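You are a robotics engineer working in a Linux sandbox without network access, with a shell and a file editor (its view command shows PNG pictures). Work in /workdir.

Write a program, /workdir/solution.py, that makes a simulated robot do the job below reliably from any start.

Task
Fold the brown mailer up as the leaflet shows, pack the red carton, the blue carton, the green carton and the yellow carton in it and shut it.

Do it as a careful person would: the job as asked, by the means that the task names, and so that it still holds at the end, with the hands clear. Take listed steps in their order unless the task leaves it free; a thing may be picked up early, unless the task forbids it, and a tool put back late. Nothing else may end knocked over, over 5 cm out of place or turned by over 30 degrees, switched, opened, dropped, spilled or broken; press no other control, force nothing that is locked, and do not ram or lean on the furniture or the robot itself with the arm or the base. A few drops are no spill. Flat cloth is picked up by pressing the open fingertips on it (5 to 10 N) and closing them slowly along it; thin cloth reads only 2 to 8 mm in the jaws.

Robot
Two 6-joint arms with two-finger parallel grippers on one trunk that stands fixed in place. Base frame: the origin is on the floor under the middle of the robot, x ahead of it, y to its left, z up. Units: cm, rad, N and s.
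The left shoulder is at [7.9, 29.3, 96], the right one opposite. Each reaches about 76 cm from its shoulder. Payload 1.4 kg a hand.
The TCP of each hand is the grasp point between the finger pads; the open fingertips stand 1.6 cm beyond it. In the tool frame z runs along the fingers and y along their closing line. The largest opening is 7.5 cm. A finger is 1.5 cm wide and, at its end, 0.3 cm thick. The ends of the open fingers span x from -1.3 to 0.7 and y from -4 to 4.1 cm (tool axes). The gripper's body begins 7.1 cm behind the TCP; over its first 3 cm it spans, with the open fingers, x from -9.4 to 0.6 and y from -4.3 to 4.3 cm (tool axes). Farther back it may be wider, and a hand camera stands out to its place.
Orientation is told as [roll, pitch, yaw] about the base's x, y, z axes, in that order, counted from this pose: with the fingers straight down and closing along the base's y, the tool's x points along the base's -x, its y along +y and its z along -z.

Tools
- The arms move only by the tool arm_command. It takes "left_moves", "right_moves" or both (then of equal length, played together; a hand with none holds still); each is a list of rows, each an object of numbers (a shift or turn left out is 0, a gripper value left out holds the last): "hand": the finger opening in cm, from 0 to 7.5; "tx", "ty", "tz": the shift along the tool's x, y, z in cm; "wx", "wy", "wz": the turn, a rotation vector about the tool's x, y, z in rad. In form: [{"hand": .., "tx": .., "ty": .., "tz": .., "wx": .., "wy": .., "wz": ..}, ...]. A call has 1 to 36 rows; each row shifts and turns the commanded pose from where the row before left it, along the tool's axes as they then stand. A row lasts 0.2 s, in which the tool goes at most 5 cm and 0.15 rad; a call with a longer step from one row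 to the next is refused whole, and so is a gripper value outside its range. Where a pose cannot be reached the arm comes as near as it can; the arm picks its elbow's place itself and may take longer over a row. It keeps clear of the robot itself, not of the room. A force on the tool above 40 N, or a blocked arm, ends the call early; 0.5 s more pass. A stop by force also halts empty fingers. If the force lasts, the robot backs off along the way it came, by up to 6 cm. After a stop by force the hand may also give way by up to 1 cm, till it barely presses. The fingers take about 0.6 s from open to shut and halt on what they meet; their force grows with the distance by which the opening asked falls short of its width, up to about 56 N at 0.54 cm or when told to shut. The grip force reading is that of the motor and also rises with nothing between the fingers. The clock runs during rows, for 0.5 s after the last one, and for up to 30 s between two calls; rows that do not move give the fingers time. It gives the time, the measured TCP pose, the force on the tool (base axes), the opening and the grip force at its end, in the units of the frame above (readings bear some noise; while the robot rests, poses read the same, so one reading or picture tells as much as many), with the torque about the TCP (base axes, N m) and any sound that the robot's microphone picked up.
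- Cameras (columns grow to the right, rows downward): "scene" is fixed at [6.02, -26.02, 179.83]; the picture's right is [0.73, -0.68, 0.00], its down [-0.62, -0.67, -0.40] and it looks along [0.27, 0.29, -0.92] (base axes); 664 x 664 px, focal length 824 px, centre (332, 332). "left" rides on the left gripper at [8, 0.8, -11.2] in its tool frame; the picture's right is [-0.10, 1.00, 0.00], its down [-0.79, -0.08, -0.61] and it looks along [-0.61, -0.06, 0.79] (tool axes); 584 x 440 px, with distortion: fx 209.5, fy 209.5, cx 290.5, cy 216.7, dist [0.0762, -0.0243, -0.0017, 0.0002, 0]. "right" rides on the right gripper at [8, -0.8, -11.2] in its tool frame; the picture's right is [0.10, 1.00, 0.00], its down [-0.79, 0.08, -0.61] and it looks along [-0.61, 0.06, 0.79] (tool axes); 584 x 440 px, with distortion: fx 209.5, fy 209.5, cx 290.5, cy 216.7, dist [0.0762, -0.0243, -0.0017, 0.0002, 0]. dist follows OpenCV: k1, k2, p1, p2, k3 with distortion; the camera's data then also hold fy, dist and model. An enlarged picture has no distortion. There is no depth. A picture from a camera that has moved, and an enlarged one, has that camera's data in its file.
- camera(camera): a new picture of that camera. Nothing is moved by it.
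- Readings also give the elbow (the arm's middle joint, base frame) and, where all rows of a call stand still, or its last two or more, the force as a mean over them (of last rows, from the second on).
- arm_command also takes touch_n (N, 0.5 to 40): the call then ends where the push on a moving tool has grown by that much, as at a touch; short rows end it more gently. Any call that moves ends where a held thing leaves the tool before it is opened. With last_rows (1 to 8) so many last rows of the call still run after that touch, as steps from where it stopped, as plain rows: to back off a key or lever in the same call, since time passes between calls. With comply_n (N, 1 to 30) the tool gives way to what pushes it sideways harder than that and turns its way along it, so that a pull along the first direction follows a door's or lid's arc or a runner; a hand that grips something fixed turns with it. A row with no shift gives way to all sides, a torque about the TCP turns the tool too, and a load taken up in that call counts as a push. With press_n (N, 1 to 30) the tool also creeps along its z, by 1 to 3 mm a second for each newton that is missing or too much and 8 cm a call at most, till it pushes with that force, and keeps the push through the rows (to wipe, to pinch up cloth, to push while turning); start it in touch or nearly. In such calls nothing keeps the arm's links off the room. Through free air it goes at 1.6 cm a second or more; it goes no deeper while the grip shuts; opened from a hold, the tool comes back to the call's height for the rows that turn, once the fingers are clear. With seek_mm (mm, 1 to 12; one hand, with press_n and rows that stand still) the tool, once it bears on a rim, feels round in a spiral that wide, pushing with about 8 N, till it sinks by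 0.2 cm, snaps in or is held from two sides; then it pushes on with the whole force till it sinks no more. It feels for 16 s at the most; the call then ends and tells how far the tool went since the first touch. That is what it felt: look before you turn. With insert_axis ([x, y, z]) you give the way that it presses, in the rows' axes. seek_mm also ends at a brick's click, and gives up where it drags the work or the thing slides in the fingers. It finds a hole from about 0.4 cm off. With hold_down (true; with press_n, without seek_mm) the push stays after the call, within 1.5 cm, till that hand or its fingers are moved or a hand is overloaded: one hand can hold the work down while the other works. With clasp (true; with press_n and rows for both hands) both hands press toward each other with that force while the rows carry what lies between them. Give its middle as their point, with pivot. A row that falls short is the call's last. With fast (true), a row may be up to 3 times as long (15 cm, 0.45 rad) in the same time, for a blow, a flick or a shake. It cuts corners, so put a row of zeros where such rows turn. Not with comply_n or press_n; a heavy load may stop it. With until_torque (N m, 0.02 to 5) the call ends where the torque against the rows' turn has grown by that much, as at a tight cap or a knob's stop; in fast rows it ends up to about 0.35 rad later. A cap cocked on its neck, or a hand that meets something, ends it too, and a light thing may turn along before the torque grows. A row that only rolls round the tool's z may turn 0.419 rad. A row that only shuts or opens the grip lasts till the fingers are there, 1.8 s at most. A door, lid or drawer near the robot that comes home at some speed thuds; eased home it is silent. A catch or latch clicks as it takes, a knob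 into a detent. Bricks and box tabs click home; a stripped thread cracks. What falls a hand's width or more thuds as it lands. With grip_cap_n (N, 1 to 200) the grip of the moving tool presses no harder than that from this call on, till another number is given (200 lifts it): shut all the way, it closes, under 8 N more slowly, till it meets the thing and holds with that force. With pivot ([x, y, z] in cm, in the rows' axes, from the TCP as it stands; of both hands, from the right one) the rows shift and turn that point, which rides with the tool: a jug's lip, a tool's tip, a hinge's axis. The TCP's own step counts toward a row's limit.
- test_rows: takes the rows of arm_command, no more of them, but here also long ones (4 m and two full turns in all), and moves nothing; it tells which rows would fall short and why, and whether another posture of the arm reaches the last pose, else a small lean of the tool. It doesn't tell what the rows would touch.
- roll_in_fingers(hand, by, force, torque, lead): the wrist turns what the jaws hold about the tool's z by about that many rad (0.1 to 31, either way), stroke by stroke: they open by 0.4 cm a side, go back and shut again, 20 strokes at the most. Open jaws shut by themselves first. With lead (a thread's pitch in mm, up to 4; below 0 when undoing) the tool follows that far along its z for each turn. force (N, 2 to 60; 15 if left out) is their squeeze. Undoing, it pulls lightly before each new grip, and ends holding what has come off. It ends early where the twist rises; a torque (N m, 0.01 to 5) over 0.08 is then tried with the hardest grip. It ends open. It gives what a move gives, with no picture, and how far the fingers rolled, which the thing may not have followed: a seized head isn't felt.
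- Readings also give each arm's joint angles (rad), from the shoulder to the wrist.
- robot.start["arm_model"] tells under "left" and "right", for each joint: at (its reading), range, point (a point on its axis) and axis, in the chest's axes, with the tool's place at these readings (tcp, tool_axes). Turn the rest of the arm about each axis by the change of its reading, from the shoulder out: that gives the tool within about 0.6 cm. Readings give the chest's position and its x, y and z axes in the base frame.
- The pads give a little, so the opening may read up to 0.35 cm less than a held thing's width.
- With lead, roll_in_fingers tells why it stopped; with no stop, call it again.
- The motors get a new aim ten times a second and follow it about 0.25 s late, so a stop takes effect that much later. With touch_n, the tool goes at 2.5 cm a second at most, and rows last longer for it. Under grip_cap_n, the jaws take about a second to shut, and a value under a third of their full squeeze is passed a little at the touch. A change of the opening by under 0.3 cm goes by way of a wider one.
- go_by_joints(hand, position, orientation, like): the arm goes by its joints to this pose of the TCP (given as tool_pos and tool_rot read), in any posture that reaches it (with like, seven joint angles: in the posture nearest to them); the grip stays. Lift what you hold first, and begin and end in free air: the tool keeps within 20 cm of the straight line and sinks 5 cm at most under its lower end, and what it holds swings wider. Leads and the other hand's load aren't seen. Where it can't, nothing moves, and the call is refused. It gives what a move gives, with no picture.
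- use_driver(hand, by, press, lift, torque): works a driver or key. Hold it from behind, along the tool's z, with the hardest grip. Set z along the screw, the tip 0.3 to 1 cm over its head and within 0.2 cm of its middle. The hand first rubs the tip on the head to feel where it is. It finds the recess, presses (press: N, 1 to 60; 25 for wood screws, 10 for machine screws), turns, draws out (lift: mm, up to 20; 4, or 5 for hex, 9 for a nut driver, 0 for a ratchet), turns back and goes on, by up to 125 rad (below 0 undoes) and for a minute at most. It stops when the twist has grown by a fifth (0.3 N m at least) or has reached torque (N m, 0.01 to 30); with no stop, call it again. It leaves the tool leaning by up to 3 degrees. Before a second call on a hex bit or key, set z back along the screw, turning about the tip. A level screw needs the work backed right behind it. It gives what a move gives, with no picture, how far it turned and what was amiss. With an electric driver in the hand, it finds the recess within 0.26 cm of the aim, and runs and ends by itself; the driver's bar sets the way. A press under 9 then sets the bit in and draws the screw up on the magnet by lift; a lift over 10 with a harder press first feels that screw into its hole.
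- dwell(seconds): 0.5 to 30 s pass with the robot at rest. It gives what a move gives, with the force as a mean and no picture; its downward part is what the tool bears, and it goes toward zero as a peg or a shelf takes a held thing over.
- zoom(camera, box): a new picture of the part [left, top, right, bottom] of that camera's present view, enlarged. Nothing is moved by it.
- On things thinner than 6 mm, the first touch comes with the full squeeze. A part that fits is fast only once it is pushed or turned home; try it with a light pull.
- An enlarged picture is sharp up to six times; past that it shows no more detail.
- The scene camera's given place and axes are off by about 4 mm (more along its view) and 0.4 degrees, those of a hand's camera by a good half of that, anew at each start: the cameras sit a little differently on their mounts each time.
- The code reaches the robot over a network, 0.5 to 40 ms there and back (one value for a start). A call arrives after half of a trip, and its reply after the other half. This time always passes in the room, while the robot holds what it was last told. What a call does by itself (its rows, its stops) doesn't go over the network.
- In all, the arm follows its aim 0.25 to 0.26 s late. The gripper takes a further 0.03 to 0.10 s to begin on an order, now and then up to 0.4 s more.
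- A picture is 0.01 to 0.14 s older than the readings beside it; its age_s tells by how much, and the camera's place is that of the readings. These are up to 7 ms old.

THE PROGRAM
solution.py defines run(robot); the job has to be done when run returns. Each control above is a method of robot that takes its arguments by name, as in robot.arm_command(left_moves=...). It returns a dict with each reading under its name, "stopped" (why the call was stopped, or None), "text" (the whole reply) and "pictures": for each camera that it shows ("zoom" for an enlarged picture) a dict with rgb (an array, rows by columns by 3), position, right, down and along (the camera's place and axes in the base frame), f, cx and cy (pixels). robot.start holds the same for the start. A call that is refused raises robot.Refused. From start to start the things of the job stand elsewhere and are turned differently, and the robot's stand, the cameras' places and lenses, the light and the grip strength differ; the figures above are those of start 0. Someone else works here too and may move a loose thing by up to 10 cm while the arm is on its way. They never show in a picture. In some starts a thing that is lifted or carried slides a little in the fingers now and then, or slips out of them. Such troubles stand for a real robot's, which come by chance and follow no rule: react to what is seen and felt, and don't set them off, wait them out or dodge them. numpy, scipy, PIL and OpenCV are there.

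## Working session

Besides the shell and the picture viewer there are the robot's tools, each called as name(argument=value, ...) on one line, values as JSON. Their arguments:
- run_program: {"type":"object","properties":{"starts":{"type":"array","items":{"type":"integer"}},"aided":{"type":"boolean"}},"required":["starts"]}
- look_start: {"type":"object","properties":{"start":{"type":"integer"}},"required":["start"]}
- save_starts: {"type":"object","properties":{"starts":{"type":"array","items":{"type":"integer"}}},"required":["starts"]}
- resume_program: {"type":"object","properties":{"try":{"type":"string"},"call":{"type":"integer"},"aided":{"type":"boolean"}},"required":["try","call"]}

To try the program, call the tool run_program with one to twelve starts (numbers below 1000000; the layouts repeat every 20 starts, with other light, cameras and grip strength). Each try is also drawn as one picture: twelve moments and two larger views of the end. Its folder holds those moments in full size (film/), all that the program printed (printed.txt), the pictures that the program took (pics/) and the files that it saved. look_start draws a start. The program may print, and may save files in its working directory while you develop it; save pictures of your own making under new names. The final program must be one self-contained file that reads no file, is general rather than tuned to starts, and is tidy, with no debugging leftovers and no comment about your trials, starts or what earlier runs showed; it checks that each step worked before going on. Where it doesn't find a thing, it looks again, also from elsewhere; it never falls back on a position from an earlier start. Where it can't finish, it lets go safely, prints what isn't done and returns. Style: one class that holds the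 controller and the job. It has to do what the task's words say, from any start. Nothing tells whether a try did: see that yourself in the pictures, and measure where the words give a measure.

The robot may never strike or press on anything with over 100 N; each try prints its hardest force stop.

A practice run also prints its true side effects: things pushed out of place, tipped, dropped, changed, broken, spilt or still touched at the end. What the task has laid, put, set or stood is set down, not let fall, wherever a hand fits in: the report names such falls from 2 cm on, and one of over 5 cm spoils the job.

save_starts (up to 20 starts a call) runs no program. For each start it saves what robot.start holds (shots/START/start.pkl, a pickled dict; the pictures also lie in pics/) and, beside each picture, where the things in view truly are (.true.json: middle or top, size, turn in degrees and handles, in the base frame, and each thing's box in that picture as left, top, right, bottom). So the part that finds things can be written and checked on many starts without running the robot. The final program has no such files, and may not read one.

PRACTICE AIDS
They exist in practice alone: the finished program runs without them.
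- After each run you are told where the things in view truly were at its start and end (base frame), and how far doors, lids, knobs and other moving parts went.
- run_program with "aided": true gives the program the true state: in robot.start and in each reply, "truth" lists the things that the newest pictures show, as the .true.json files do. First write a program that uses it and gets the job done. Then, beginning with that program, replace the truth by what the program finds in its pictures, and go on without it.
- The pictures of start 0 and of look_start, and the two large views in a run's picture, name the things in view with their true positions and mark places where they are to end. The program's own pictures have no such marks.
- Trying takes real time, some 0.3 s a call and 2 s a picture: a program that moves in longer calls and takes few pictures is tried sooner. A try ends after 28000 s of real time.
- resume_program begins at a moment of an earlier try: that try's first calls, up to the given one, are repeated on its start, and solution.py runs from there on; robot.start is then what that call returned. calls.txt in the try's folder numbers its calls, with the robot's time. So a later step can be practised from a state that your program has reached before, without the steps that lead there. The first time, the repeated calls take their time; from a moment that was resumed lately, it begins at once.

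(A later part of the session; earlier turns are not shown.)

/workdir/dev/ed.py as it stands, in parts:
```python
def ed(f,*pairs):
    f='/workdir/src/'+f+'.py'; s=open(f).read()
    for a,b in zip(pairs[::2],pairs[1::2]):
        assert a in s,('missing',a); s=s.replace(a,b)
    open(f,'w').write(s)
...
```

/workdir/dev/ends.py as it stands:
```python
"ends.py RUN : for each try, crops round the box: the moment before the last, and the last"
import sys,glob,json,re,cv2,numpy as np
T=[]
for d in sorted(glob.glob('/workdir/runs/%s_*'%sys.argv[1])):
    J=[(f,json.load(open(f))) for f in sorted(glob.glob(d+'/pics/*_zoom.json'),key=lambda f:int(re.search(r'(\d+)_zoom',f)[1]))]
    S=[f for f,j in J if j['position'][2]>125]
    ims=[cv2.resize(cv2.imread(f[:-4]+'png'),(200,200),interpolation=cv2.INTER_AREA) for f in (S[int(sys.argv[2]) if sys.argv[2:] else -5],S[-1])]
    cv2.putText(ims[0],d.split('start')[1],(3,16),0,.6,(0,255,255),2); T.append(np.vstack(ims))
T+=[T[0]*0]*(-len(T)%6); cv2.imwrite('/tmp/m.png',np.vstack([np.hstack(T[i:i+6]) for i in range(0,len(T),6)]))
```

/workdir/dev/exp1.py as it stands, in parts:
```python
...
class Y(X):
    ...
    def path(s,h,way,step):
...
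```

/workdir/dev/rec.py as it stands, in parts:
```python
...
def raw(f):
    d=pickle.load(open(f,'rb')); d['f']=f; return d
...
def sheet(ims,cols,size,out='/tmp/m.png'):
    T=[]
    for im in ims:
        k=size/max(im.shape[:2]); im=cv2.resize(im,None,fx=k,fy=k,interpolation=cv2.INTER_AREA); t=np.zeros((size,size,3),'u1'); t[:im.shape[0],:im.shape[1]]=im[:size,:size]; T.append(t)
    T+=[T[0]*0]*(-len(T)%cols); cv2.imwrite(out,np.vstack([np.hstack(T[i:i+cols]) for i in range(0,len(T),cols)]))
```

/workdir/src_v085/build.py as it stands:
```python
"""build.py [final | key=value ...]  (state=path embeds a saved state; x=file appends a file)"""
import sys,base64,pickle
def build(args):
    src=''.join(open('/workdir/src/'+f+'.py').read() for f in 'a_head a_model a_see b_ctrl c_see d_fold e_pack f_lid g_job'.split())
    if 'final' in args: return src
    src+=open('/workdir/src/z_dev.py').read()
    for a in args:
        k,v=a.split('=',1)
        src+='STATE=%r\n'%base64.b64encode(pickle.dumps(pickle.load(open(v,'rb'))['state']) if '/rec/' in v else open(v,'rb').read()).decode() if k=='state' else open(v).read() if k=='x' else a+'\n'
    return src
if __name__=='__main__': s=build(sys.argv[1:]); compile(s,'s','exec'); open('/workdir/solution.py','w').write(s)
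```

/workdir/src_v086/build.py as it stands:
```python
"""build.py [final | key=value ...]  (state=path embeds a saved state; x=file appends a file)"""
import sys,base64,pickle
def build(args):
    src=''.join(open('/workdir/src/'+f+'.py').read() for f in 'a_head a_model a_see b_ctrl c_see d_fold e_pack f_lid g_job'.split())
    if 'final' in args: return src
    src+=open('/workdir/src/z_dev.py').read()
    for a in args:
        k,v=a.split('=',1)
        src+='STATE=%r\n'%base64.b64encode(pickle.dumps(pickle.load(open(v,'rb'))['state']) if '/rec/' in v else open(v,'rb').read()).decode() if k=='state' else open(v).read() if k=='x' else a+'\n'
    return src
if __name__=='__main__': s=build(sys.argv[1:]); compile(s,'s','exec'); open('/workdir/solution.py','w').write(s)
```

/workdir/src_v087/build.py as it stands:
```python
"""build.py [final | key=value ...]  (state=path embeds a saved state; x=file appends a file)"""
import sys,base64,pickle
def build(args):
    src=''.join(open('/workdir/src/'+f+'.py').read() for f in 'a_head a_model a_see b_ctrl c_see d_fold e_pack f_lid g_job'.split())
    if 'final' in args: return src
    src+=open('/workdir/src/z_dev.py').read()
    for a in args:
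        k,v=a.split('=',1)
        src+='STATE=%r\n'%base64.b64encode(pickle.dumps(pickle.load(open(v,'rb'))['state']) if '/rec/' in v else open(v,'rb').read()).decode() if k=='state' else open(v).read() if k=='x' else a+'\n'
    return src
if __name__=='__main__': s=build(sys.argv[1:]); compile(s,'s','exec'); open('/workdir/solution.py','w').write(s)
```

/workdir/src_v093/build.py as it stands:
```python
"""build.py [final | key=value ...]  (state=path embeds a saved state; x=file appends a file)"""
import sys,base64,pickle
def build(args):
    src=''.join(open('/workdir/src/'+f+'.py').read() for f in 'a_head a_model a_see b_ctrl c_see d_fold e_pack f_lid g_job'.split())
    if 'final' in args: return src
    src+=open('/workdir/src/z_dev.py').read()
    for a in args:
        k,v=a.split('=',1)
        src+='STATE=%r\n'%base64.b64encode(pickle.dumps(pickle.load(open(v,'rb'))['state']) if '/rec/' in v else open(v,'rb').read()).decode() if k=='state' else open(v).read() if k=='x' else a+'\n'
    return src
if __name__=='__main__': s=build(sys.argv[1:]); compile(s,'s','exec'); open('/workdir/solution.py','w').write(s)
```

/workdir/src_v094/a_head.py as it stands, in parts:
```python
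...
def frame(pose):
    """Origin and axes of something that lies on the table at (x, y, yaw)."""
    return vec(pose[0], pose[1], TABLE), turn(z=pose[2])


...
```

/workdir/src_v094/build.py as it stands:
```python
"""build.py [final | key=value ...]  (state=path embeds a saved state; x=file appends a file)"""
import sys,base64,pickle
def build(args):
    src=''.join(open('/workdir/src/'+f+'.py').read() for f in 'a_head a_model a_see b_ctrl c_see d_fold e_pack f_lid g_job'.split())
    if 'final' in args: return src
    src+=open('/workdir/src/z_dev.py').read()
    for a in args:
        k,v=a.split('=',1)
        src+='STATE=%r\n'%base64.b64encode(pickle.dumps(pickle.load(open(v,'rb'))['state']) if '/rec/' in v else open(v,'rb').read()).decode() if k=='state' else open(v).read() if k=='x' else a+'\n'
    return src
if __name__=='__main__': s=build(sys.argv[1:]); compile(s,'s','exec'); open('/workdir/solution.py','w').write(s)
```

```bash
cd /workdir; d=runs/097_start138; grep -n -B8 -A3 '!!' $d/log.txt | cut -c1-125; echo ...; grep -n -E "cartons red 2.7,2.8/90 blue 16" $d/log.txt | cut -c1-20; awk '/cartons red 2.7,2.8\/90 blue 16/{n++} n>=2' $d/log.txt | grep -v "^  see\|^  look" | cut -c1-112 | head -70
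```

```text
28-394 589 approach l @8.8,16.9,23.4 e-0.3,-0.1,-0.0 F-5,2,-2 w7.52  box 36.7,-8.3,-0.3/0
29-  see left 0.14 green -0.1,-0.1,1.1 
30-397 590 withdraw l @8.8,16.9,23.4 e-0.3,0.0,-0.1 F2,-2,2 w7.52  box 36.7,-8.3,-0.3/0
31-398 593 withdraw l @-0.3,24.0,14.0 e-0.4,0.2,-0.1 F2,-1,-1 w7.52  box 36.7,-8.3,-0.3/0
32-  cartons red 12.0,17.1/81 blue 6.3,-22.6/20 green 16.8,14.4/138 yellow 15.4,-20.4/46
33-399 606 approach r @6.3,22.6,6.1 e-1.1,-0.4,-0.4 F2,2,-1 w4.44  box 36.7,-8.3,-0.3/0
34-400 608 pick r @6.3,22.6,6.1 e-0.2,-0.2,-0.4 F1,2,-1 w4.44  box 36.7,-8.3,-0.3/0
35-  see right 0.02 blue -0.0,0.2,-0.2 
36:  !! stopped in row 4 (right hand): the force on the tool passed its limit at 47 N ; the commanded pose is now the measure
37-402 610 pick r @6.2,22.3,2.8 e0.0,0.0,0.0 F-2,1,5 w4.44  box 36.7,-8.3,-0.3/0
38-pack the cartons: stopped in row 4 (right hand): the force on the tool passed its limit at 47 N (the readings are from aft
39-403 611 withdraw r @6.4,22.4,2.4 e-0.3,-0.1,0.4 F-4,1,7 w4.44  box 36.7,-8.3,-0.3/0
...
196:  cartons red 2.
198:  cartons red 2.
  cartons red 2.7,2.8/90 blue 16.0,1.1/101 green 21.7,15.6/137 yellow 20.1,-19.3/46
588 832 approach l @16.0,1.1,5.8 e-0.1,-0.4,0.4 F-4,3,0 w5.80  box 32.0,-9.2,-0.3/0
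589 833 pick l @16.0,1.1,5.8 e-0.4,-0.1,0.2 F-7,5,0 w5.80  box 32.0,-9.2,-0.3/0
591 834 pick l @16.0,1.2,0.8 e-0.5,0.1,0.0 F0,-0,1 w5.80  box 32.0,-9.2,-0.3/0
592 837 pick l @16.0,1.2,0.8 e-0.2,-0.0,-0.0 F1,-2,3 w3.10  box 32.0,-9.2,-0.3/0
593 839 pick l @16.0,1.2,3.8 e-0.2,0.1,-0.2 F-0,-0,-3 w3.10  box 32.0,-9.2,-0.3/0
596 845 bring l @-1.5,3.3,8.2 e-0.5,0.2,0.1 F-3,3,0 w3.10  box 32.0,-9.2,-0.3/0
597 846 pack l @-1.7,3.9,3.8 e-0.4,0.3,-0.1 F-0,0,2 w3.10  box 32.0,-9.2,-0.3/0
598 847 pack l @-1.7,3.9,3.8 e-0.1,-0.0,-0.0 F-1,2,1 w3.10  box 32.0,-9.2,-0.3/0
599 849 put_down l @-1.5,3.3,1.5 e0.1,-0.2,0.2 F-0,2,3 w3.10  box 32.0,-9.2,-0.3/0
600 851 put_down l @-1.5,3.3,1.5 e0.2,-0.3,0.1 F-0,1,1 w3.97  box 31.9,-8.8,4.7/0
601 851 withdraw l @-1.5,3.3,1.5 e-0.0,-0.3,0.1 F-2,1,1 w3.97  box 31.9,-8.8,4.7/0
602 852 withdraw l @-1.9,3.4,4.8 e-0.2,-0.2,-0.2 F2,-0,-4 w3.97  box 31.9,-8.8,4.7/0
603 857 withdraw l @-0.3,24.0,14.0 e-0.1,0.1,0.0 F1,1,-2 w7.52  box 31.9,-8.8,4.7/0
  cartons red 3.0,1.9/84 blue -0.8,2.4/88 green 23.2,12.9/132 yellow 18.2,-21.7/41
608 860 approach l @23.2,12.9,5.8 e-0.7,0.1,0.1 F-5,3,1 w5.78  box 31.9,-8.8,4.7/0
609 862 pick l @23.2,12.9,5.8 e-0.4,0.1,0.1 F-4,2,0 w5.78  box 31.9,-8.8,4.7/0
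611 863 pick l @23.1,13.0,0.8 e-0.6,0.2,0.1 F-0,0,1 w5.78  box 31.9,-8.8,4.7/0
612 866 pick l @23.1,13.0,0.8 e-0.4,0.1,0.1 F-5,2,3 w3.09  box 31.9,-8.8,4.7/0
613 867 pick l @23.1,13.0,3.8 e-0.1,0.1,-0.1 F0,0,-2 w3.09  box 31.9,-8.8,4.7/0
616 874 bring l @-0.3,-3.2,8.2 e-0.5,-0.3,0.1 F-1,4,-0 w3.09  box 31.9,-8.8,4.7/0
617 875 pack l @1.8,-3.2,3.8 e-0.3,0.1,0.1 F-1,3,1 w3.09  box 31.9,-8.8,4.7/0
618 876 pack l @1.8,-3.2,3.8 e0.0,-0.2,0.2 F-1,1,2 w3.09  box 31.9,-8.8,4.7/0
619 877 pack l @1.8,-3.2,3.8 e0.0,-0.2,0.3 F-1,-1,1 w3.09  box 31.9,-8.8,4.7/0
620 879 put_down l @2.3,-3.2,1.5 e-0.3,0.0,0.2 F-2,2,6 w3.09  box 32.1,-8.5,4.7/0
621 880 put_down l @2.3,-3.2,1.5 e-0.1,-0.0,0.1 F-2,3,2 w3.91  box 32.1,-8.5,4.7/0
622 881 withdraw l @2.3,-3.2,1.5 e-0.2,-0.1,0.1 F-1,-1,2 w3.91  box 32.1,-8.5,4.7/0
623 882 withdraw l @1.2,-3.2,4.7 e-0.3,-0.0,-0.1 F1,-1,-4 w3.91  box 32.1,-8.5,4.7/0
624 886 withdraw l @1.9,23.9,14.0 e-0.3,0.1,-0.1 F-2,1,-2 w7.52  box 32.1,-8.5,4.7/0
  cartons red 2.8,1.6/84 blue -1.0,2.1/88 green 2.0,-4.7/93 yellow 17.9,-22.2/40
629 890 approach r @17.9,22.2,5.8 e-0.0,-0.1,0.2 F-1,-0,1 w5.76  box 32.1,-8.5,4.7/0
630 891 pick r @17.9,22.2,5.8 e0.2,0.1,0.2 F1,0,1 w5.76  box 32.1,-8.5,4.7/0
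632 893 pick r @18.0,22.2,0.8 e-0.2,-0.0,0.1 F1,-1,2 w5.76  box 32.1,-8.5,4.7/0
633 896 pick r @18.0,22.2,0.8 e-0.2,-0.0,-0.0 F4,1,4 w3.08  box 32.1,-8.5,4.7/0
634 897 pick r @18.0,22.2,3.8 e0.1,0.0,-0.2 F-0,0,-2 w3.08  box 32.1,-8.5,4.7/0
637 902 bring r @-1.5,3.3,8.2 e-0.0,0.1,-0.0 F-2,0,-0 w3.08  box 32.1,-8.5,4.7/0
638 904 pack r @-1.7,3.9,3.8 e-0.3,0.2,-0.1 F-0,-0,2 w3.08  box 32.1,-8.5,4.7/0
639 904 pack r @-1.7,3.9,3.8 e0.1,-0.1,-0.1 F-1,0,1 w3.08  box 32.1,-8.5,4.7/0
640 905 pack r @-1.7,3.9,3.8 e0.2,-0.1,-0.1 F-2,1,1 w3.08  box 32.1,-8.5,4.7/0
641 907 put_down r @-1.5,3.3,1.5 e0.1,-0.0,-0.2 F0,2,5 w3.08  box 32.1,-8.5,4.7/0
642 908 put_down r @-1.5,3.3,1.5 e0.2,-0.1,-0.2 F0,0,2 w3.87  box 31.8,-8.6,1.7/0
643 909 withdraw r @-1.5,3.3,1.5 e0.2,-0.1,-0.2 F-0,0,1 w3.87  box 31.8,-8.6,1.7/0
644 910 withdraw r @-1.9,3.3,4.8 e0.3,-0.1,-0.1 F1,1,-2 w3.87  box 31.8,-8.6,1.7/0
645 915 withdraw r @-2.1,23.9,14.0 e0.1,0.2,-0.2 F-2,-2,1 w7.53  box 31.8,-8.6,1.7/0
  cartons red 3.0,2.0/87 blue -0.9,2.3/91 green 2.5,-4.3/96 yellow -0.7,-3.3/94
== MARK 7 call 649 t 914.8 box 31.8,-8.6,1.7/0 F=87 B=87 Lfe=89 Lbe=89 Lo=90 Lt=81 Li=98 Rfe=89 Rbe=89 Ro=90 Rt=
The mailer is folded, packed and shut.
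END box 31.8,-8.6,1.7/0 F=87 B=87 Lfe=89 Lbe=89 Lo=90 Lt=81 Li=98 Rfe=89 Rbe=89 Ro=90 Rt=80 Ri=99
```

```bash
cd /workdir/dev; python3 - <<'E'
from rec import *
last=None; ims=[]
for f in sorted(glob.glob('/workdir/runs/097_start138/rec/*.pkl')):
    r=raw(f); T=r['T']; o,R=frame(T['box']); t=T['cartons']['red']; p=((t['centre']-o)@R).round(1)
    if last is None or np.abs(p-last).max()>.3: print(r['n'],p,round(t['yaw']),t.get('tilt')); last=p
    if r['n']>540 and r['kw'].get('camera')=='scene' and 'glance' in r['state']['why']['who']:
        im=cv2.imdecode(r['pic']['rgb'],1)[...,::-1].copy(); cv2.putText(im,str(r['n']),(5,50),0,2,(0,255,255),4); ims.append(im)
sheet(ims[-12:],6,250)
E
```

```text
362 [12.2 17.1  1. ] -99 0
452 [ 9.1 21.   1. ] -99 0
543 [-3.  15.7  1. ] -129 0
553 [-3.4 16.   3.9] -129 0
564 [2.6 2.8 1.3] 76 0
604 [3.4 2.5 1.3] 95 0
625 [3.2 0.1 3.4] 20 90
646 [3.3 0.4 3.4] -5 90
```

View /tmp/m.png

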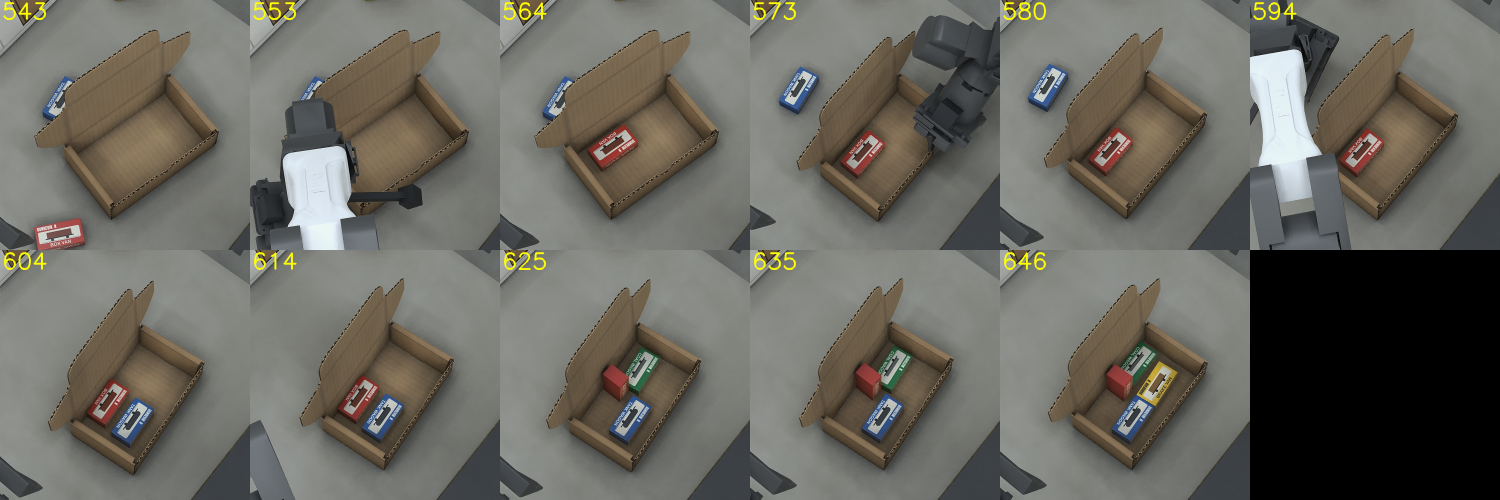

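```bash
cd /workdir && cp solution_v094.txt solution.py && ls src dev && cat src/e_pack.py
```

```text
dev:
a1.py
a10.py
a11.py
a12.py
a2.py
a3.py
a4.py
a5.py
a6.py
a7.py
a8.py
a9.py
all0.png
all1.png
arm0.py
b.sh
cal14.pkl
cal14.py
cal9.pkl
cover.py
d.sh
dry.py
ed.py
ends.py
evc.py
evl.py
exp0.py
exp1.py
film.py
front.py
g.sh
geo0.py
h.sh
hinge.py
inside.py
kin.py
l.sh
last.py
lay.py
lay2.py
lib0.py
looks.py
m.png
m2.png
mc.py
mk.sh
model.py
mont.py
off.py
old_side.py
packed.py
packed9.py
pics.py
plan.py
rec.py
rect.png
rect_raw.png
s.png
scn.py
shot.py
shw.py
sights.py
sim.py
sim2.py
st1.py
st2.py
st3.py
st4.py
st5.py
st6.py
st7.py
sum.py
t1.py
v.sh
vis0.py
x_behind.py

src:
a_head.py
a_model.py
a_see.py
b_ctrl.py
build.py
c_see.py
d_fold.py
e_pack.py
f_lid.py
g_job.py
z_dev.py
    # ------------------------------------------------------------------ cartons

    def obstacles(self, but):
        """Blocks that a hand must keep out of: robot, leaflet, mailer and all cartons but one."""
        x, y = self.leaflet
        blocks = [BEAM] + [Block(vec(x + 10 + z / 4, y, 0), vec(20, LEAFLET + 1, z + 5)) for z in range(0, 30, 5)]
        blocks += [carton for colour, carton in self.cartons.items() if colour != but]
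        if self.fold['back'] > 45:
            lid = self.box + self.on_lid(self.fold['lid'])[0] * vec(cos(self.box[2]), sin(self.box[2]), 0)
            blocks += [Block(self.box, vec(11.5, 19, 6.3))]
            blocks += [Block(lid, vec(2.5, 25.5, 15)), Block(lid, vec(3.5, 16, 21))]
        return blocks

    def room(self, s, way, colour):
        """How far a hand at a waypoint, with its load and its wrist's motor, is from everything but one carton."""
        p, R, grip, _ = self.to_base(s, way)
        load = corners(0, vec(CARTON[0], grip, CARTON[2]) / 2 * (self.arm[s].holds in COLOURS))
        motor = corners(R @ vec(-4.4, 0, -19) + 6.2 * unit(U - R[0, 2] * R[:, 2]), 2.5)
        points = p + np.r_[hand_points(grip) @ R.T, load @ R.T, motor]
        return min(gap(points, block) for block in self.obstacles(colour))

    def route(self, s, start, goal, colour):
        """Waypoints that take a hand to a goal, round the side of the mailer if need be, and the room they leave."""
        def room(ways):
            return min(self.room(s, between(a, b, part), colour)
                       for a, b in zip([start] + ways, ways) for part in (0.2, 0.4, 0.6, 0.8, 1))

        def aside(way, v):
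            return way._replace(p=vec(way.p[0], max(way.p[1], v), way.p[2]))
        routes = [[goal]] + [[aside(start, v), aside(goal, v), goal] for v in (17, 20, 23, 26)]
        return max(((ways, min(room(ways), 0.8)) for ways in routes), key=lambda pair: pair[1])

    def can_reach(self, s, way, colour, strain):
        """Whether a hand gets to a waypoint at a carton without winding up its wrist, touching or straining."""
        x, y, _ = self.to_base(s, way).R[:, 1]
        return (-165 < np.degrees(np.arctan2(-s * x, y)) < 80 and self.room(s, way, colour) > 0.3
                and self.strain(s, way) < strain
                and self.route(s, self.lookout(s), way._replace(p=way.p + 5 * Z), colour)[1] > 0)

    def grasp(self, s, colour, carton, packing):
        """The best grasp by which a hand can take a carton, if there is one.  Only some will do for packing."""
        middle = self.to_box(s, frame(carton.pose)[0]).p + max(carton.size[2] - 1.15, 0.8) * Z
        yaw = s * (carton.pose[2] - self.box[2])
        if packing:
            choices = product((0,), (0,), (20, 12, 28, 35), (0, 180))
        else:
            choices = product((0, 15, -15), (0, 12, -12, 24, -24), (15, 30, 0, 40, 46, -15), (0, 180, 90, 270))
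        for roll, skew, lean, side in choices:
            across = carton.size[0 if side % 180 else 1]
            if across > 6 and (roll or abs(skew) > 15):
                continue
            R = turn(z=yaw + side + skew) @ stance(0, lean, roll)
            for grip in (min(across + 2.6, 7.5), across + 1.2):
                way = Way(middle + abs(sin(roll)) * Z, R, grip)
                if self.can_reach(s, way, colour, 2 if packing else 5):
                    return way
        return None

    def pick(self, s, colour, grasp):
        """Grasps a carton where the hand's own camera shows it, and lifts it a little."""
        if grasp.p[1] < 0:
            self.park(-s)
        self.approach(s, *self.route(s, self.lookout(s), grasp._replace(p=grasp.p + 5 * Z), colour)[0])
        self.go(s, Way(), wait=0.6)
        misfit, seen = self.see_carton(s, colour, self.cartons[colour])
        if misfit < 0.2:
            moved = seen.pose - self.cartons[colour].pose
            if np.linalg.norm(moved[:2]) > (3 if colour == self.confirmed else 1.8) or abs(sin(moved[2])) > 0.2:
                self.close_up[colour] = misfit, seen
                raise InterruptedError(f'the {colour} carton is not where it was')
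            grasp = grasp._replace(p=self.to_box(s, frame(seen.pose)[0]).p + grasp.p[2] * Z)
        elif colour != self.confirmed:
            raise InterruptedError(f'the hand does not see the {colour} carton clearly')
        self.go(s, Way(grasp.p + 2.5 * Z), grasp, step=1.3)
        self.go(s, Way(grip=0), wait=0.8, grip_cap_n=25)
        if self.width(s) < 1.5:
            raise InterruptedError(f'the fingers missed the {colour} carton')
        self.arm[s].holds = colour
        lifted = Way(grasp.p + 3 * Z, grasp.R, self.width(s))
        self.go(s, Way(lifted.p), step=1.2, carrying=True)
        return lifted

    def bring(self, s, colour, start, goal, *onward):
        """Carries a carton low over the table to a goal, and on through further waypoints."""
        if goal.p[1] < 0:
            self.park(-s)
        ways = *self.route(s, start, goal._replace(grip=start.grip), colour)[0], *onward
        self.go(s, *[Way(way.p, way.R) for way in ways], step=2.5, carrying=True)

    def put_down(self, s, *ways):
        """Sets the held carton down, on whatever it meets first, and opens the fingers a little."""
        with suppress(InterruptedError):
            self.go(s, *[Way(way.p, way.R) for way in ways], step=0.5, carrying=True, touch_n=20)
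        self.go(s, Way(grip=min(self.width(s) + 0.85, 7.5)), wait=0.4, grip_cap_n=200)
        self.arm[s].holds, self.arm[s].trail = None, []

    def shift_carton(self, colour, spots):
        """Moves a carton to the first of some spots where it can be picked up well for packing."""
        carton = self.cartons[colour]
        for s in self.hands_for(colour):
            grasp = self.grasp(s, colour, carton, False)
            for spot, spin in product(spots if grasp else (), (0, -30, 30, -60, 60, -90, 90)):
                there = Block(vec(*spot, carton.pose[2] + s * spin), carton.size)
                place = Way(self.to_box(s, frame(there.pose)[0]).p + (grasp.p[2] + 0.1) * Z,
                            turn(z=spin) @ grasp.R, grasp.grip)
                if (min(gap(block_points(there), block) for block in self.obstacles(colour)) > 1
                        and self.can_reach(s, place, colour, 3) and self.grasp(s, colour, there, True)):
                    self.bring(s, colour, self.pick(s, colour, grasp), place._replace(p=place.p + 3 * Z))
                    self.arm[s].way_out = [Way(place.p + 7 * Z)]
                    self.put_down(s, place)
                    self.cartons[colour] = there
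                    return True
        return False

    def hands_for(self, colour):
        """Both hands, the one on a carton's side of the mailer first."""
        return SIDES if self.to_box(LEFT, frame(self.cartons[colour].pose)[0]).p[1] > 0 else SIDES[::-1]

    def first_place(self, work):
        """Where the back wall is raised: short of the work place, and askew, if the leaflet leaves the hand no room."""
        x = np.clip(self.leaflet[0] - 27.5, 32, work[0])
        return vec(x, work[1], np.copysign(4 * max(x + 27.5 - self.leaflet[0], 0), self.box[2]))

    def in_the_way(self, block, work):
        """Whether the blank would meet a block on its way to a work place, or the hands there."""
        points = block_points(block)
        first = self.first_place(work)
        poses = (self.box + first) / 2, first, (first + work) / 2, work
        blocks = [Block(pose, size) for pose in poses for size in (vec(10.6, 41.2, 3), vec(19, 26.5, 3))]
        by_ear = self.to_base(self.lead, Way(vec(8.2, 14.4, 0))).p
        blocks += [Block(work, vec(7, 45, 3)), Block(vec(*by_ear[:2], self.box[2]), vec(5.5, 4, 3))]
        return min(gap(points, other) for other in blocks) < 0.5

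    def choose_work_place(self):
        """Picks where to fold: well on the table, square to the robot and, if possible, clear of the cartons."""
        nearest = max(37.0, self.box[0] - 4.5)
        places = [vec(min(x, self.leaflet[0] - 19), y, 0) for x in (nearest, nearest + 1.5)
                  for y in np.linspace(self.table[0, 1] + 17.5, self.table[1, 1] - 17.5, 15)]
        self.work = min(places, key=lambda place: place[0] + 0.05 * place[1] ** 2 + 0.1 * abs(place[1] - self.box[1])
                        + 4 * sum(self.in_the_way(carton, place) for carton in self.cartons.values()))

    def clear_away(self, colour):
        """Moves a carton out of the work place, to the nearest free spot."""
        carton, (origin, axes) = self.cartons[colour], frame(self.box)
        blank = [(origin + panel.outline @ axes.T)[:, :2].astype('f4') for panel in PANELS.values()]
        spots = [vec(x, y) for x, y in product(*[np.arange(low + 2.5, high - 2.4, 1.0) for low, high in self.table.T])
                 if max(cv2.pointPolygonTest(outline, (x, y), True) for outline in blank) < -4
                 and not self.in_the_way(Block(vec(x, y, 0), vec(7.5, 7.5, 2)), self.work)]
        return self.shift_carton(colour, sorted(spots, key=lambda spot: np.linalg.norm(spot - carton.pose[:2]))[:60])

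    def is_packed(self, carton):
        u, v, _ = self.to_box(LEFT, frame(carton.pose)[0]).p
        return abs(u) < 4.8 and abs(v) < 7.5

    def pack(self, colour):
        """Puts a carton in the next free quarter of the box, if it lies well for that.

        The second of a row comes down clear of the first and then closes up, which leaves room for the lid's wings.
        """
        carton = self.cartons[colour]
        for s in self.hands_for(colour):
            grasp = self.grasp(s, colour, carton, True)
            if grasp:
                break
        else:
            return False
        slots = list(SLOTS)
        for other, block in self.cartons.items():
            if self.is_packed(block):
                taken = self.slots.get(other, self.to_box(LEFT, frame(block.pose)[0]).p[:2]) * (1, s)
                slots.remove(min(slots, key=lambda slot: np.linalg.norm((taken - slot[:2]) * (1, 2))))
        u, v, ahead = slots[0]
        wide = v + np.copysign(0.55, v) * (len(slots) % 2)
        lean = np.degrees(np.arccos(-grasp.R[2, 2]))
        level, R, low = stance(-90, 0, lean), stance(-90, ahead, lean), grasp.p[2]
        beside, over = Way(vec(-1.5, 15.5, low + 7.3), level), Way(vec(min(u, -0.3), v, low + 7.3), R)
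        lifted = self.pick(s, colour, grasp)
        self.look()
        self.bring(s, colour, lifted, Way(vec(-1.5, 16.5, low + 3), level), beside, over)
        self.arm[s].way_out = [Way(vec(u, v, low) + 4 * turn(y=-ahead) @ Z), over, beside]
        self.settle(s, Way(vec(u - 0.03 * ahead, wide, low + 2.9)), step=1.2, carrying=True)
        self.put_down(s, Way(vec(u - 0.015 * ahead, wide, low + 1.8)), Way(vec(u - 0.007 * ahead, v, low + 1.2)),
                      Way(vec(u, v, low + CARD + 0.35)))
        self.slots[colour] = vec(u, s * v)
        self.cartons[colour] = Block(vec(*self.to_base(s, Way(vec(u, v, 0))).p[:2], self.box[2] + 90), carton.size)
        return True

    def fetch(self, colour):
        """Brings a carton beside the box, if it can be reached."""
        s = self.hands_for(colour)[0]
        return self.shift_carton(colour, [self.to_base(s, Way(vec(u, v, 0))).p[:2]
                                          for v in (16, 18) for u in (0, -3, 3, 12)])

    def make_way(self, colour):
        """Slides the box as little as it takes for a hand to reach a carton, if that helps."""
        def clearance(place):
            return min(gap(block_points(carton), Block(place, vec(11, 18.5, 3)))
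                       for carton in self.cartons.values() if not self.is_packed(carton))

        def helps(place):
            trial = copy(self)
            trial.box = place
            return (self.table[0, 1] + 13 < place[1] < self.table[1, 1] - 13
                    and place[0] > max(self.table[0, 0] + 7, 30)
                    and min(clearance(place), clearance((self.box + place) / 2)) > min(clearance(self.box), 0.5)
                    and any(trial.grasp(s, colour, self.cartons[colour], False) for s in SIDES))
        shifts = sorted(product((-6, -3, 0, 3), (-8, -4, 0, 4, 8), (0,)), key=np.linalg.norm)[1:]
        place = next(filter(helps, self.box * (U + V) + shifts), None)
        if place is None:
            return False
        self.hold_front(self.near_hand(), place)
        self.free_hands()
        self.find_cartons()
        return True
```

```bash
cd /workdir && python3 - <<'E'
import sys; sys.path.insert(0,'dev')
from ed import ed
ed('e_pack',"wide = v + np.copysign(0.55, v) * (len(slots) % 2)","wide = v if any(slot[0] == u for slot in slots[1:]) else np.copysign(4.0, v)")
E
python3 src/build.py final && diff solution.py solution_v094.txt; python3 -m pyflakes solution.py 2>/dev/null; wc solution.py; python3 dev/ends.py 094
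```

```text
1622c1622
<         wide = v if any(slot[0] == u for slot in slots[1:]) else np.copysign(4.0, v)
---
>         wide = v + np.copysign(0.75, v) * (len(slots) % 2)
  1940  12357 100214 solution.py
```

View /tmp/m.png

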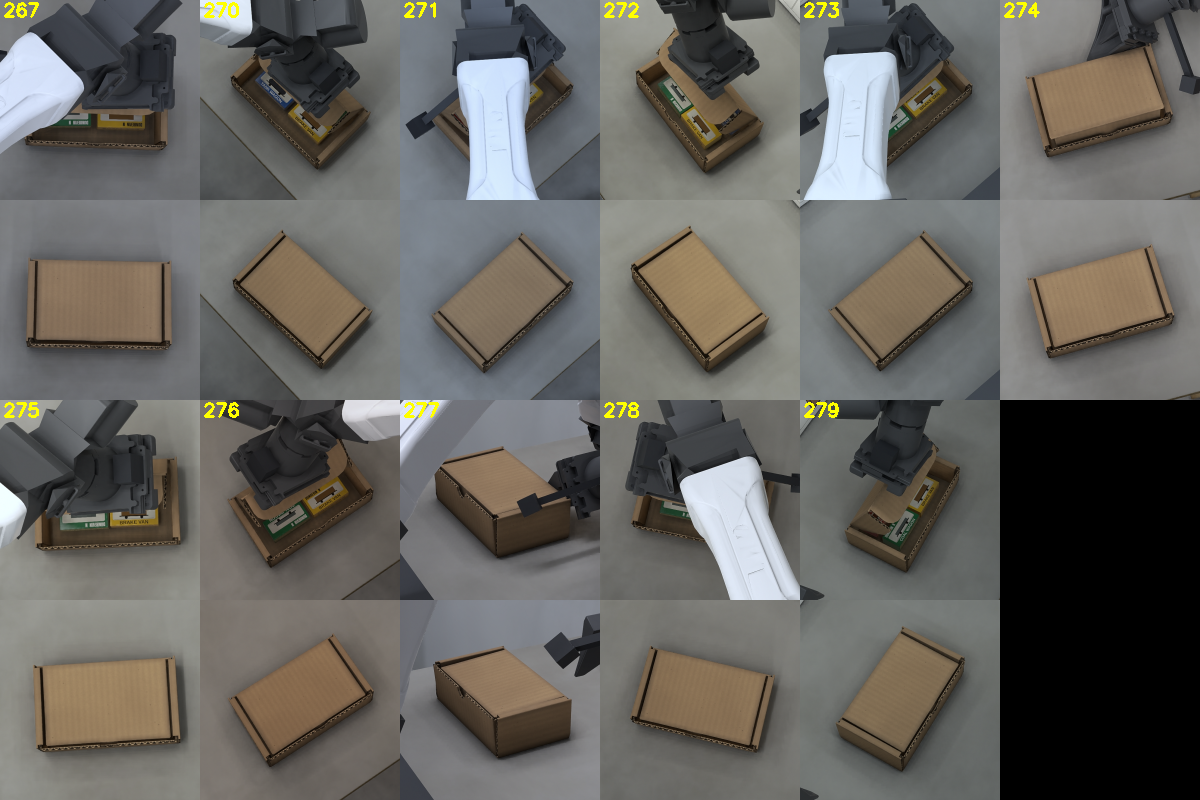

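```bash
cd /workdir && cp solution.py solution_v098.txt && rm -rf src_v098 && cp -r src src_v098 && cat dev/x_behind.py && python3 src/build.py TRUTH=False GUARD=False FIRST=6 LAST=7 state=runs/092_start138/state_6.pkl x=dev/x_behind.py
```

```text
def staging(s):
    for u,v,c,yaw in product((10.5,11.4,12.5),(0,2),COLOURS,(104,80,130,50,160,20)):
        h=s.hands_for(c)[0]; car=s.cartons[c]; there=Block(vec(*s.to_base(h,Way(vec(u,v,0))).p[:2],yaw),CARTON); place=s.grasp(h,c,there,False)
        for k in (0,180) if place else ():
            g=Way(s.to_box(h,frame(car.pose)[0]).p+place.p[2]*Z, turn(z=h*(car.pose[2]-yaw)+k)@place.R, place.grip)
            if s.can_reach(h,g,c,3): return h,c,g,place,there
def pc(s):
    s.free_hands(); s.find_cartons(); h,c,g,place,there=staging(s)
    s.bring(h,c,s.pick(h,c,g),place._replace(p=place.p+3*Z)); s.arm[h].way_out=[Way(place.p+7*Z)]; s.put_down(h,place._replace(p=place.p+.1*Z)); s.cartons[c]=there
    s.free_hands(); s.say('STAGED'); s.find_cartons(); s.say('FOUND', s.cerr(c,s.cartons[c]))
    s.cartons[c]=s.cartons[c]._replace(pose=s.cartons[c].pose+vec(1.5,1.2,14))
    s.say('TRY', s.handle_carton(c,s.fetch)); s.say('AFTER', s.cerr(c,s.cartons[c]))
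    MailerJob.pack_cartons(s)
Dev.pack_cartons=pc
```

resume_program(try="092_start138", call=357, aided=true)

```text
start 138: the program ran to its end; ended at 1168 s after 518 calls; force stops 1, the hardest at 46 N; side effects: mailer right roll is still touched; picture: runs/098_start138/film.png
truly, at the start (base frame, cm): brown mailer middle [33.4, -9.3, 74.1], turned -99.0 degrees; red carton middle [45.1, 9.4, 75.0], turned -80.0 degrees; brown mailer inside top [33.8, -9.4, 74.3], turned -99.0 degrees; blue carton middle [41.1, -29.3, 75.0], turned 29.0 degrees; green carton middle [53.5, 6.1, 75.0], turned 137.0 degrees; yellow carton middle [51.9, -29.0, 75.0], turned -134.0 degrees; brown mailer right inner wall middle [30.7, -26.8, 74.1], turned to -0.0 degrees (shut 90.0, open 0.0); brown mailer right wall top middle [31.1, -23.8, 74.1], turned to -0.0 degrees (shut 90.0, open 0.0); brown mailer right outer wall middle [31.6, -20.8, 74.1], turned to -0.0 degrees (shut 90.0, open 0.0); brown mailer right back ear middle [39.4, -21.1, 74.1], turned to 0.0 degrees (shut 90.0, open 0.0); brown mailer right front ear middle [24.1, -18.7, 74.1], turned to -0.0 degrees (shut 90.0, open 0.0); brown mailer right lid wing middle [47.4, -21.4, 74.1], turned to 0.0 degrees (shut 90.0, open 0.0); brown mailer back wall middle [41.3, -10.6, 74.1], turned to -0.0 degrees (shut 90.0, open 0.0); brown mailer front wall middle [25.7, -8.1, 74.1], turned to 0.0 degrees (shut 90.0, open 0.0); brown mailer lid middle [48.9, -11.8, 74.1], turned to -0.0 degrees (shut 90.0, open 0.0); brown mailer tuck flap middle [56.2, -12.9, 74.1], turned to -0.0 degrees (shut 90.0, open 0.0)
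truly, at the end (base frame, cm): brown mailer middle [22.7, -5.6, 76.0], turned -92.0 degrees; red carton middle [21.1, -2.6, 76.5], turned 88.0 degrees; blue carton middle [18.4, -2.2, 76.2], turned 88.0 degrees; green carton middle [19.0, -9.3, 75.8], turned 88.0 degrees; yellow carton middle [23.1, -21.6, 75.0], turned -122.0 degrees; brown mailer left lid wing middle [23.6, 4.0, 87.4], turned to 1.0 degrees (shut 90.0, open 0.0); brown mailer left wall top middle [21.0, 3.0, 81.2], turned to 80.8 degrees (shut 90.0, open 0.0); brown mailer lid middle [23.3, -5.6, 87.4], turned to 3.3 degrees (shut 90.0, open 0.0); brown mailer left outer wall middle [22.0, 3.3, 78.5], turned to 89.6 degrees (shut 90.0, open 0.0); brown mailer left inner wall middle [21.9, 2.5, 78.7], turned to 98.3 degrees (shut 90.0, open 0.0); brown mailer back wall middle [26.5, -5.7, 80.3], turned to 91.3 degrees (shut 90.0, open 0.0); brown mailer tuck flap middle [20.2, -5.5, 94.0], turned to 0.1 degrees (shut 90.0, open 0.0); brown mailer left front ear middle [19.2, 3.0, 77.4], turned to 89.4 degrees (shut 90.0, open 0.0); brown mailer front wall middle [16.8, -5.4, 76.6], turned to 88.2 degrees (shut 90.0, open 0.0); brown mailer right lid wing middle [22.5, -15.2, 87.2], turned to 15.1 degrees (shut 90.0, open 0.0); brown mailer right back ear middle [24.2, -14.2, 79.3], turned to 89.4 degrees (shut 90.0, open 0.0)
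truly, parts that move: brown mailer right inner wall turns from 90 (shut) to 0 (open) degrees: -0 at the start, -0 to 99.1 on the way, 95 at the end; brown mailer right wall top turns from 90 (shut) to 0 (open) degrees: -0 at the start, -0 to 84.2 on the way, 84.2 at the end; brown mailer right outer wall turns from 90 (shut) to 0 (open) degrees: -0 at the start, -0 to 89.8 on the way, 89.5 at the end; brown mailer right back ear turns from 90 (shut) to 0 (open) degrees: 0 at the start, 0 to 89.5 on the way, 89.4 at the end; brown mailer right front ear turns from 90 (shut) to 0 (open) degrees: -0 at the start, -0 to 89.5 on the way, 89.4 at the end; brown mailer right lid wing turns from 90 (shut) to 0 (open) degrees: 0 at the start, 0 to 33.7 on the way, 15.1 at the end; brown mailer back wall turns from 90 (shut) to 0 (open) degrees: -0 at the start, -0 to 91.4 on the way, 91.3 at the end; brown mailer front wall turns from 90 (shut) to 0 (open) degrees: 0 at the start, 0 to 88.3 on the way, 88.2 at the end
```

```bash
cd /workdir && cp solution_v094.txt solution.py; tail -60 runs/098_start138/printed.txt | cut -c1-260; tail -30 runs/098_start138/calls.txt | cut -c1-200
```

```text
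846 1128.0 s arm_command
847 1130.5 s arm_command
848 1130.6 s zoom
849 1131.3 s arm_command
850 1134.0 s arm_command
851 1136.6 s arm_command
852 1136.6 s zoom
853 1136.8 s zoom
854 1137.6 s arm_command
855 1140.2 s arm_command
856 1143.6 s arm_command
857 1143.6 s zoom
858 1144.4 s arm_command
859 1147.7 s arm_command
860 1151.1 s arm_command
861 1151.1 s zoom
862 1151.9 s arm_command
863 1155.5 s arm_command
864 1158.1 s arm_command
865 1158.1 s zoom
866 1158.2 s zoom
867 1158.5 s zoom
868 1158.7 s zoom
869 1159.5 s arm_command
870 1162.2 s arm_command
871 1164.7 s arm_command
872 1164.8 s zoom
873 1164.9 s zoom
874 1165.8 s arm_command
875 1168.4 s arm_command
```

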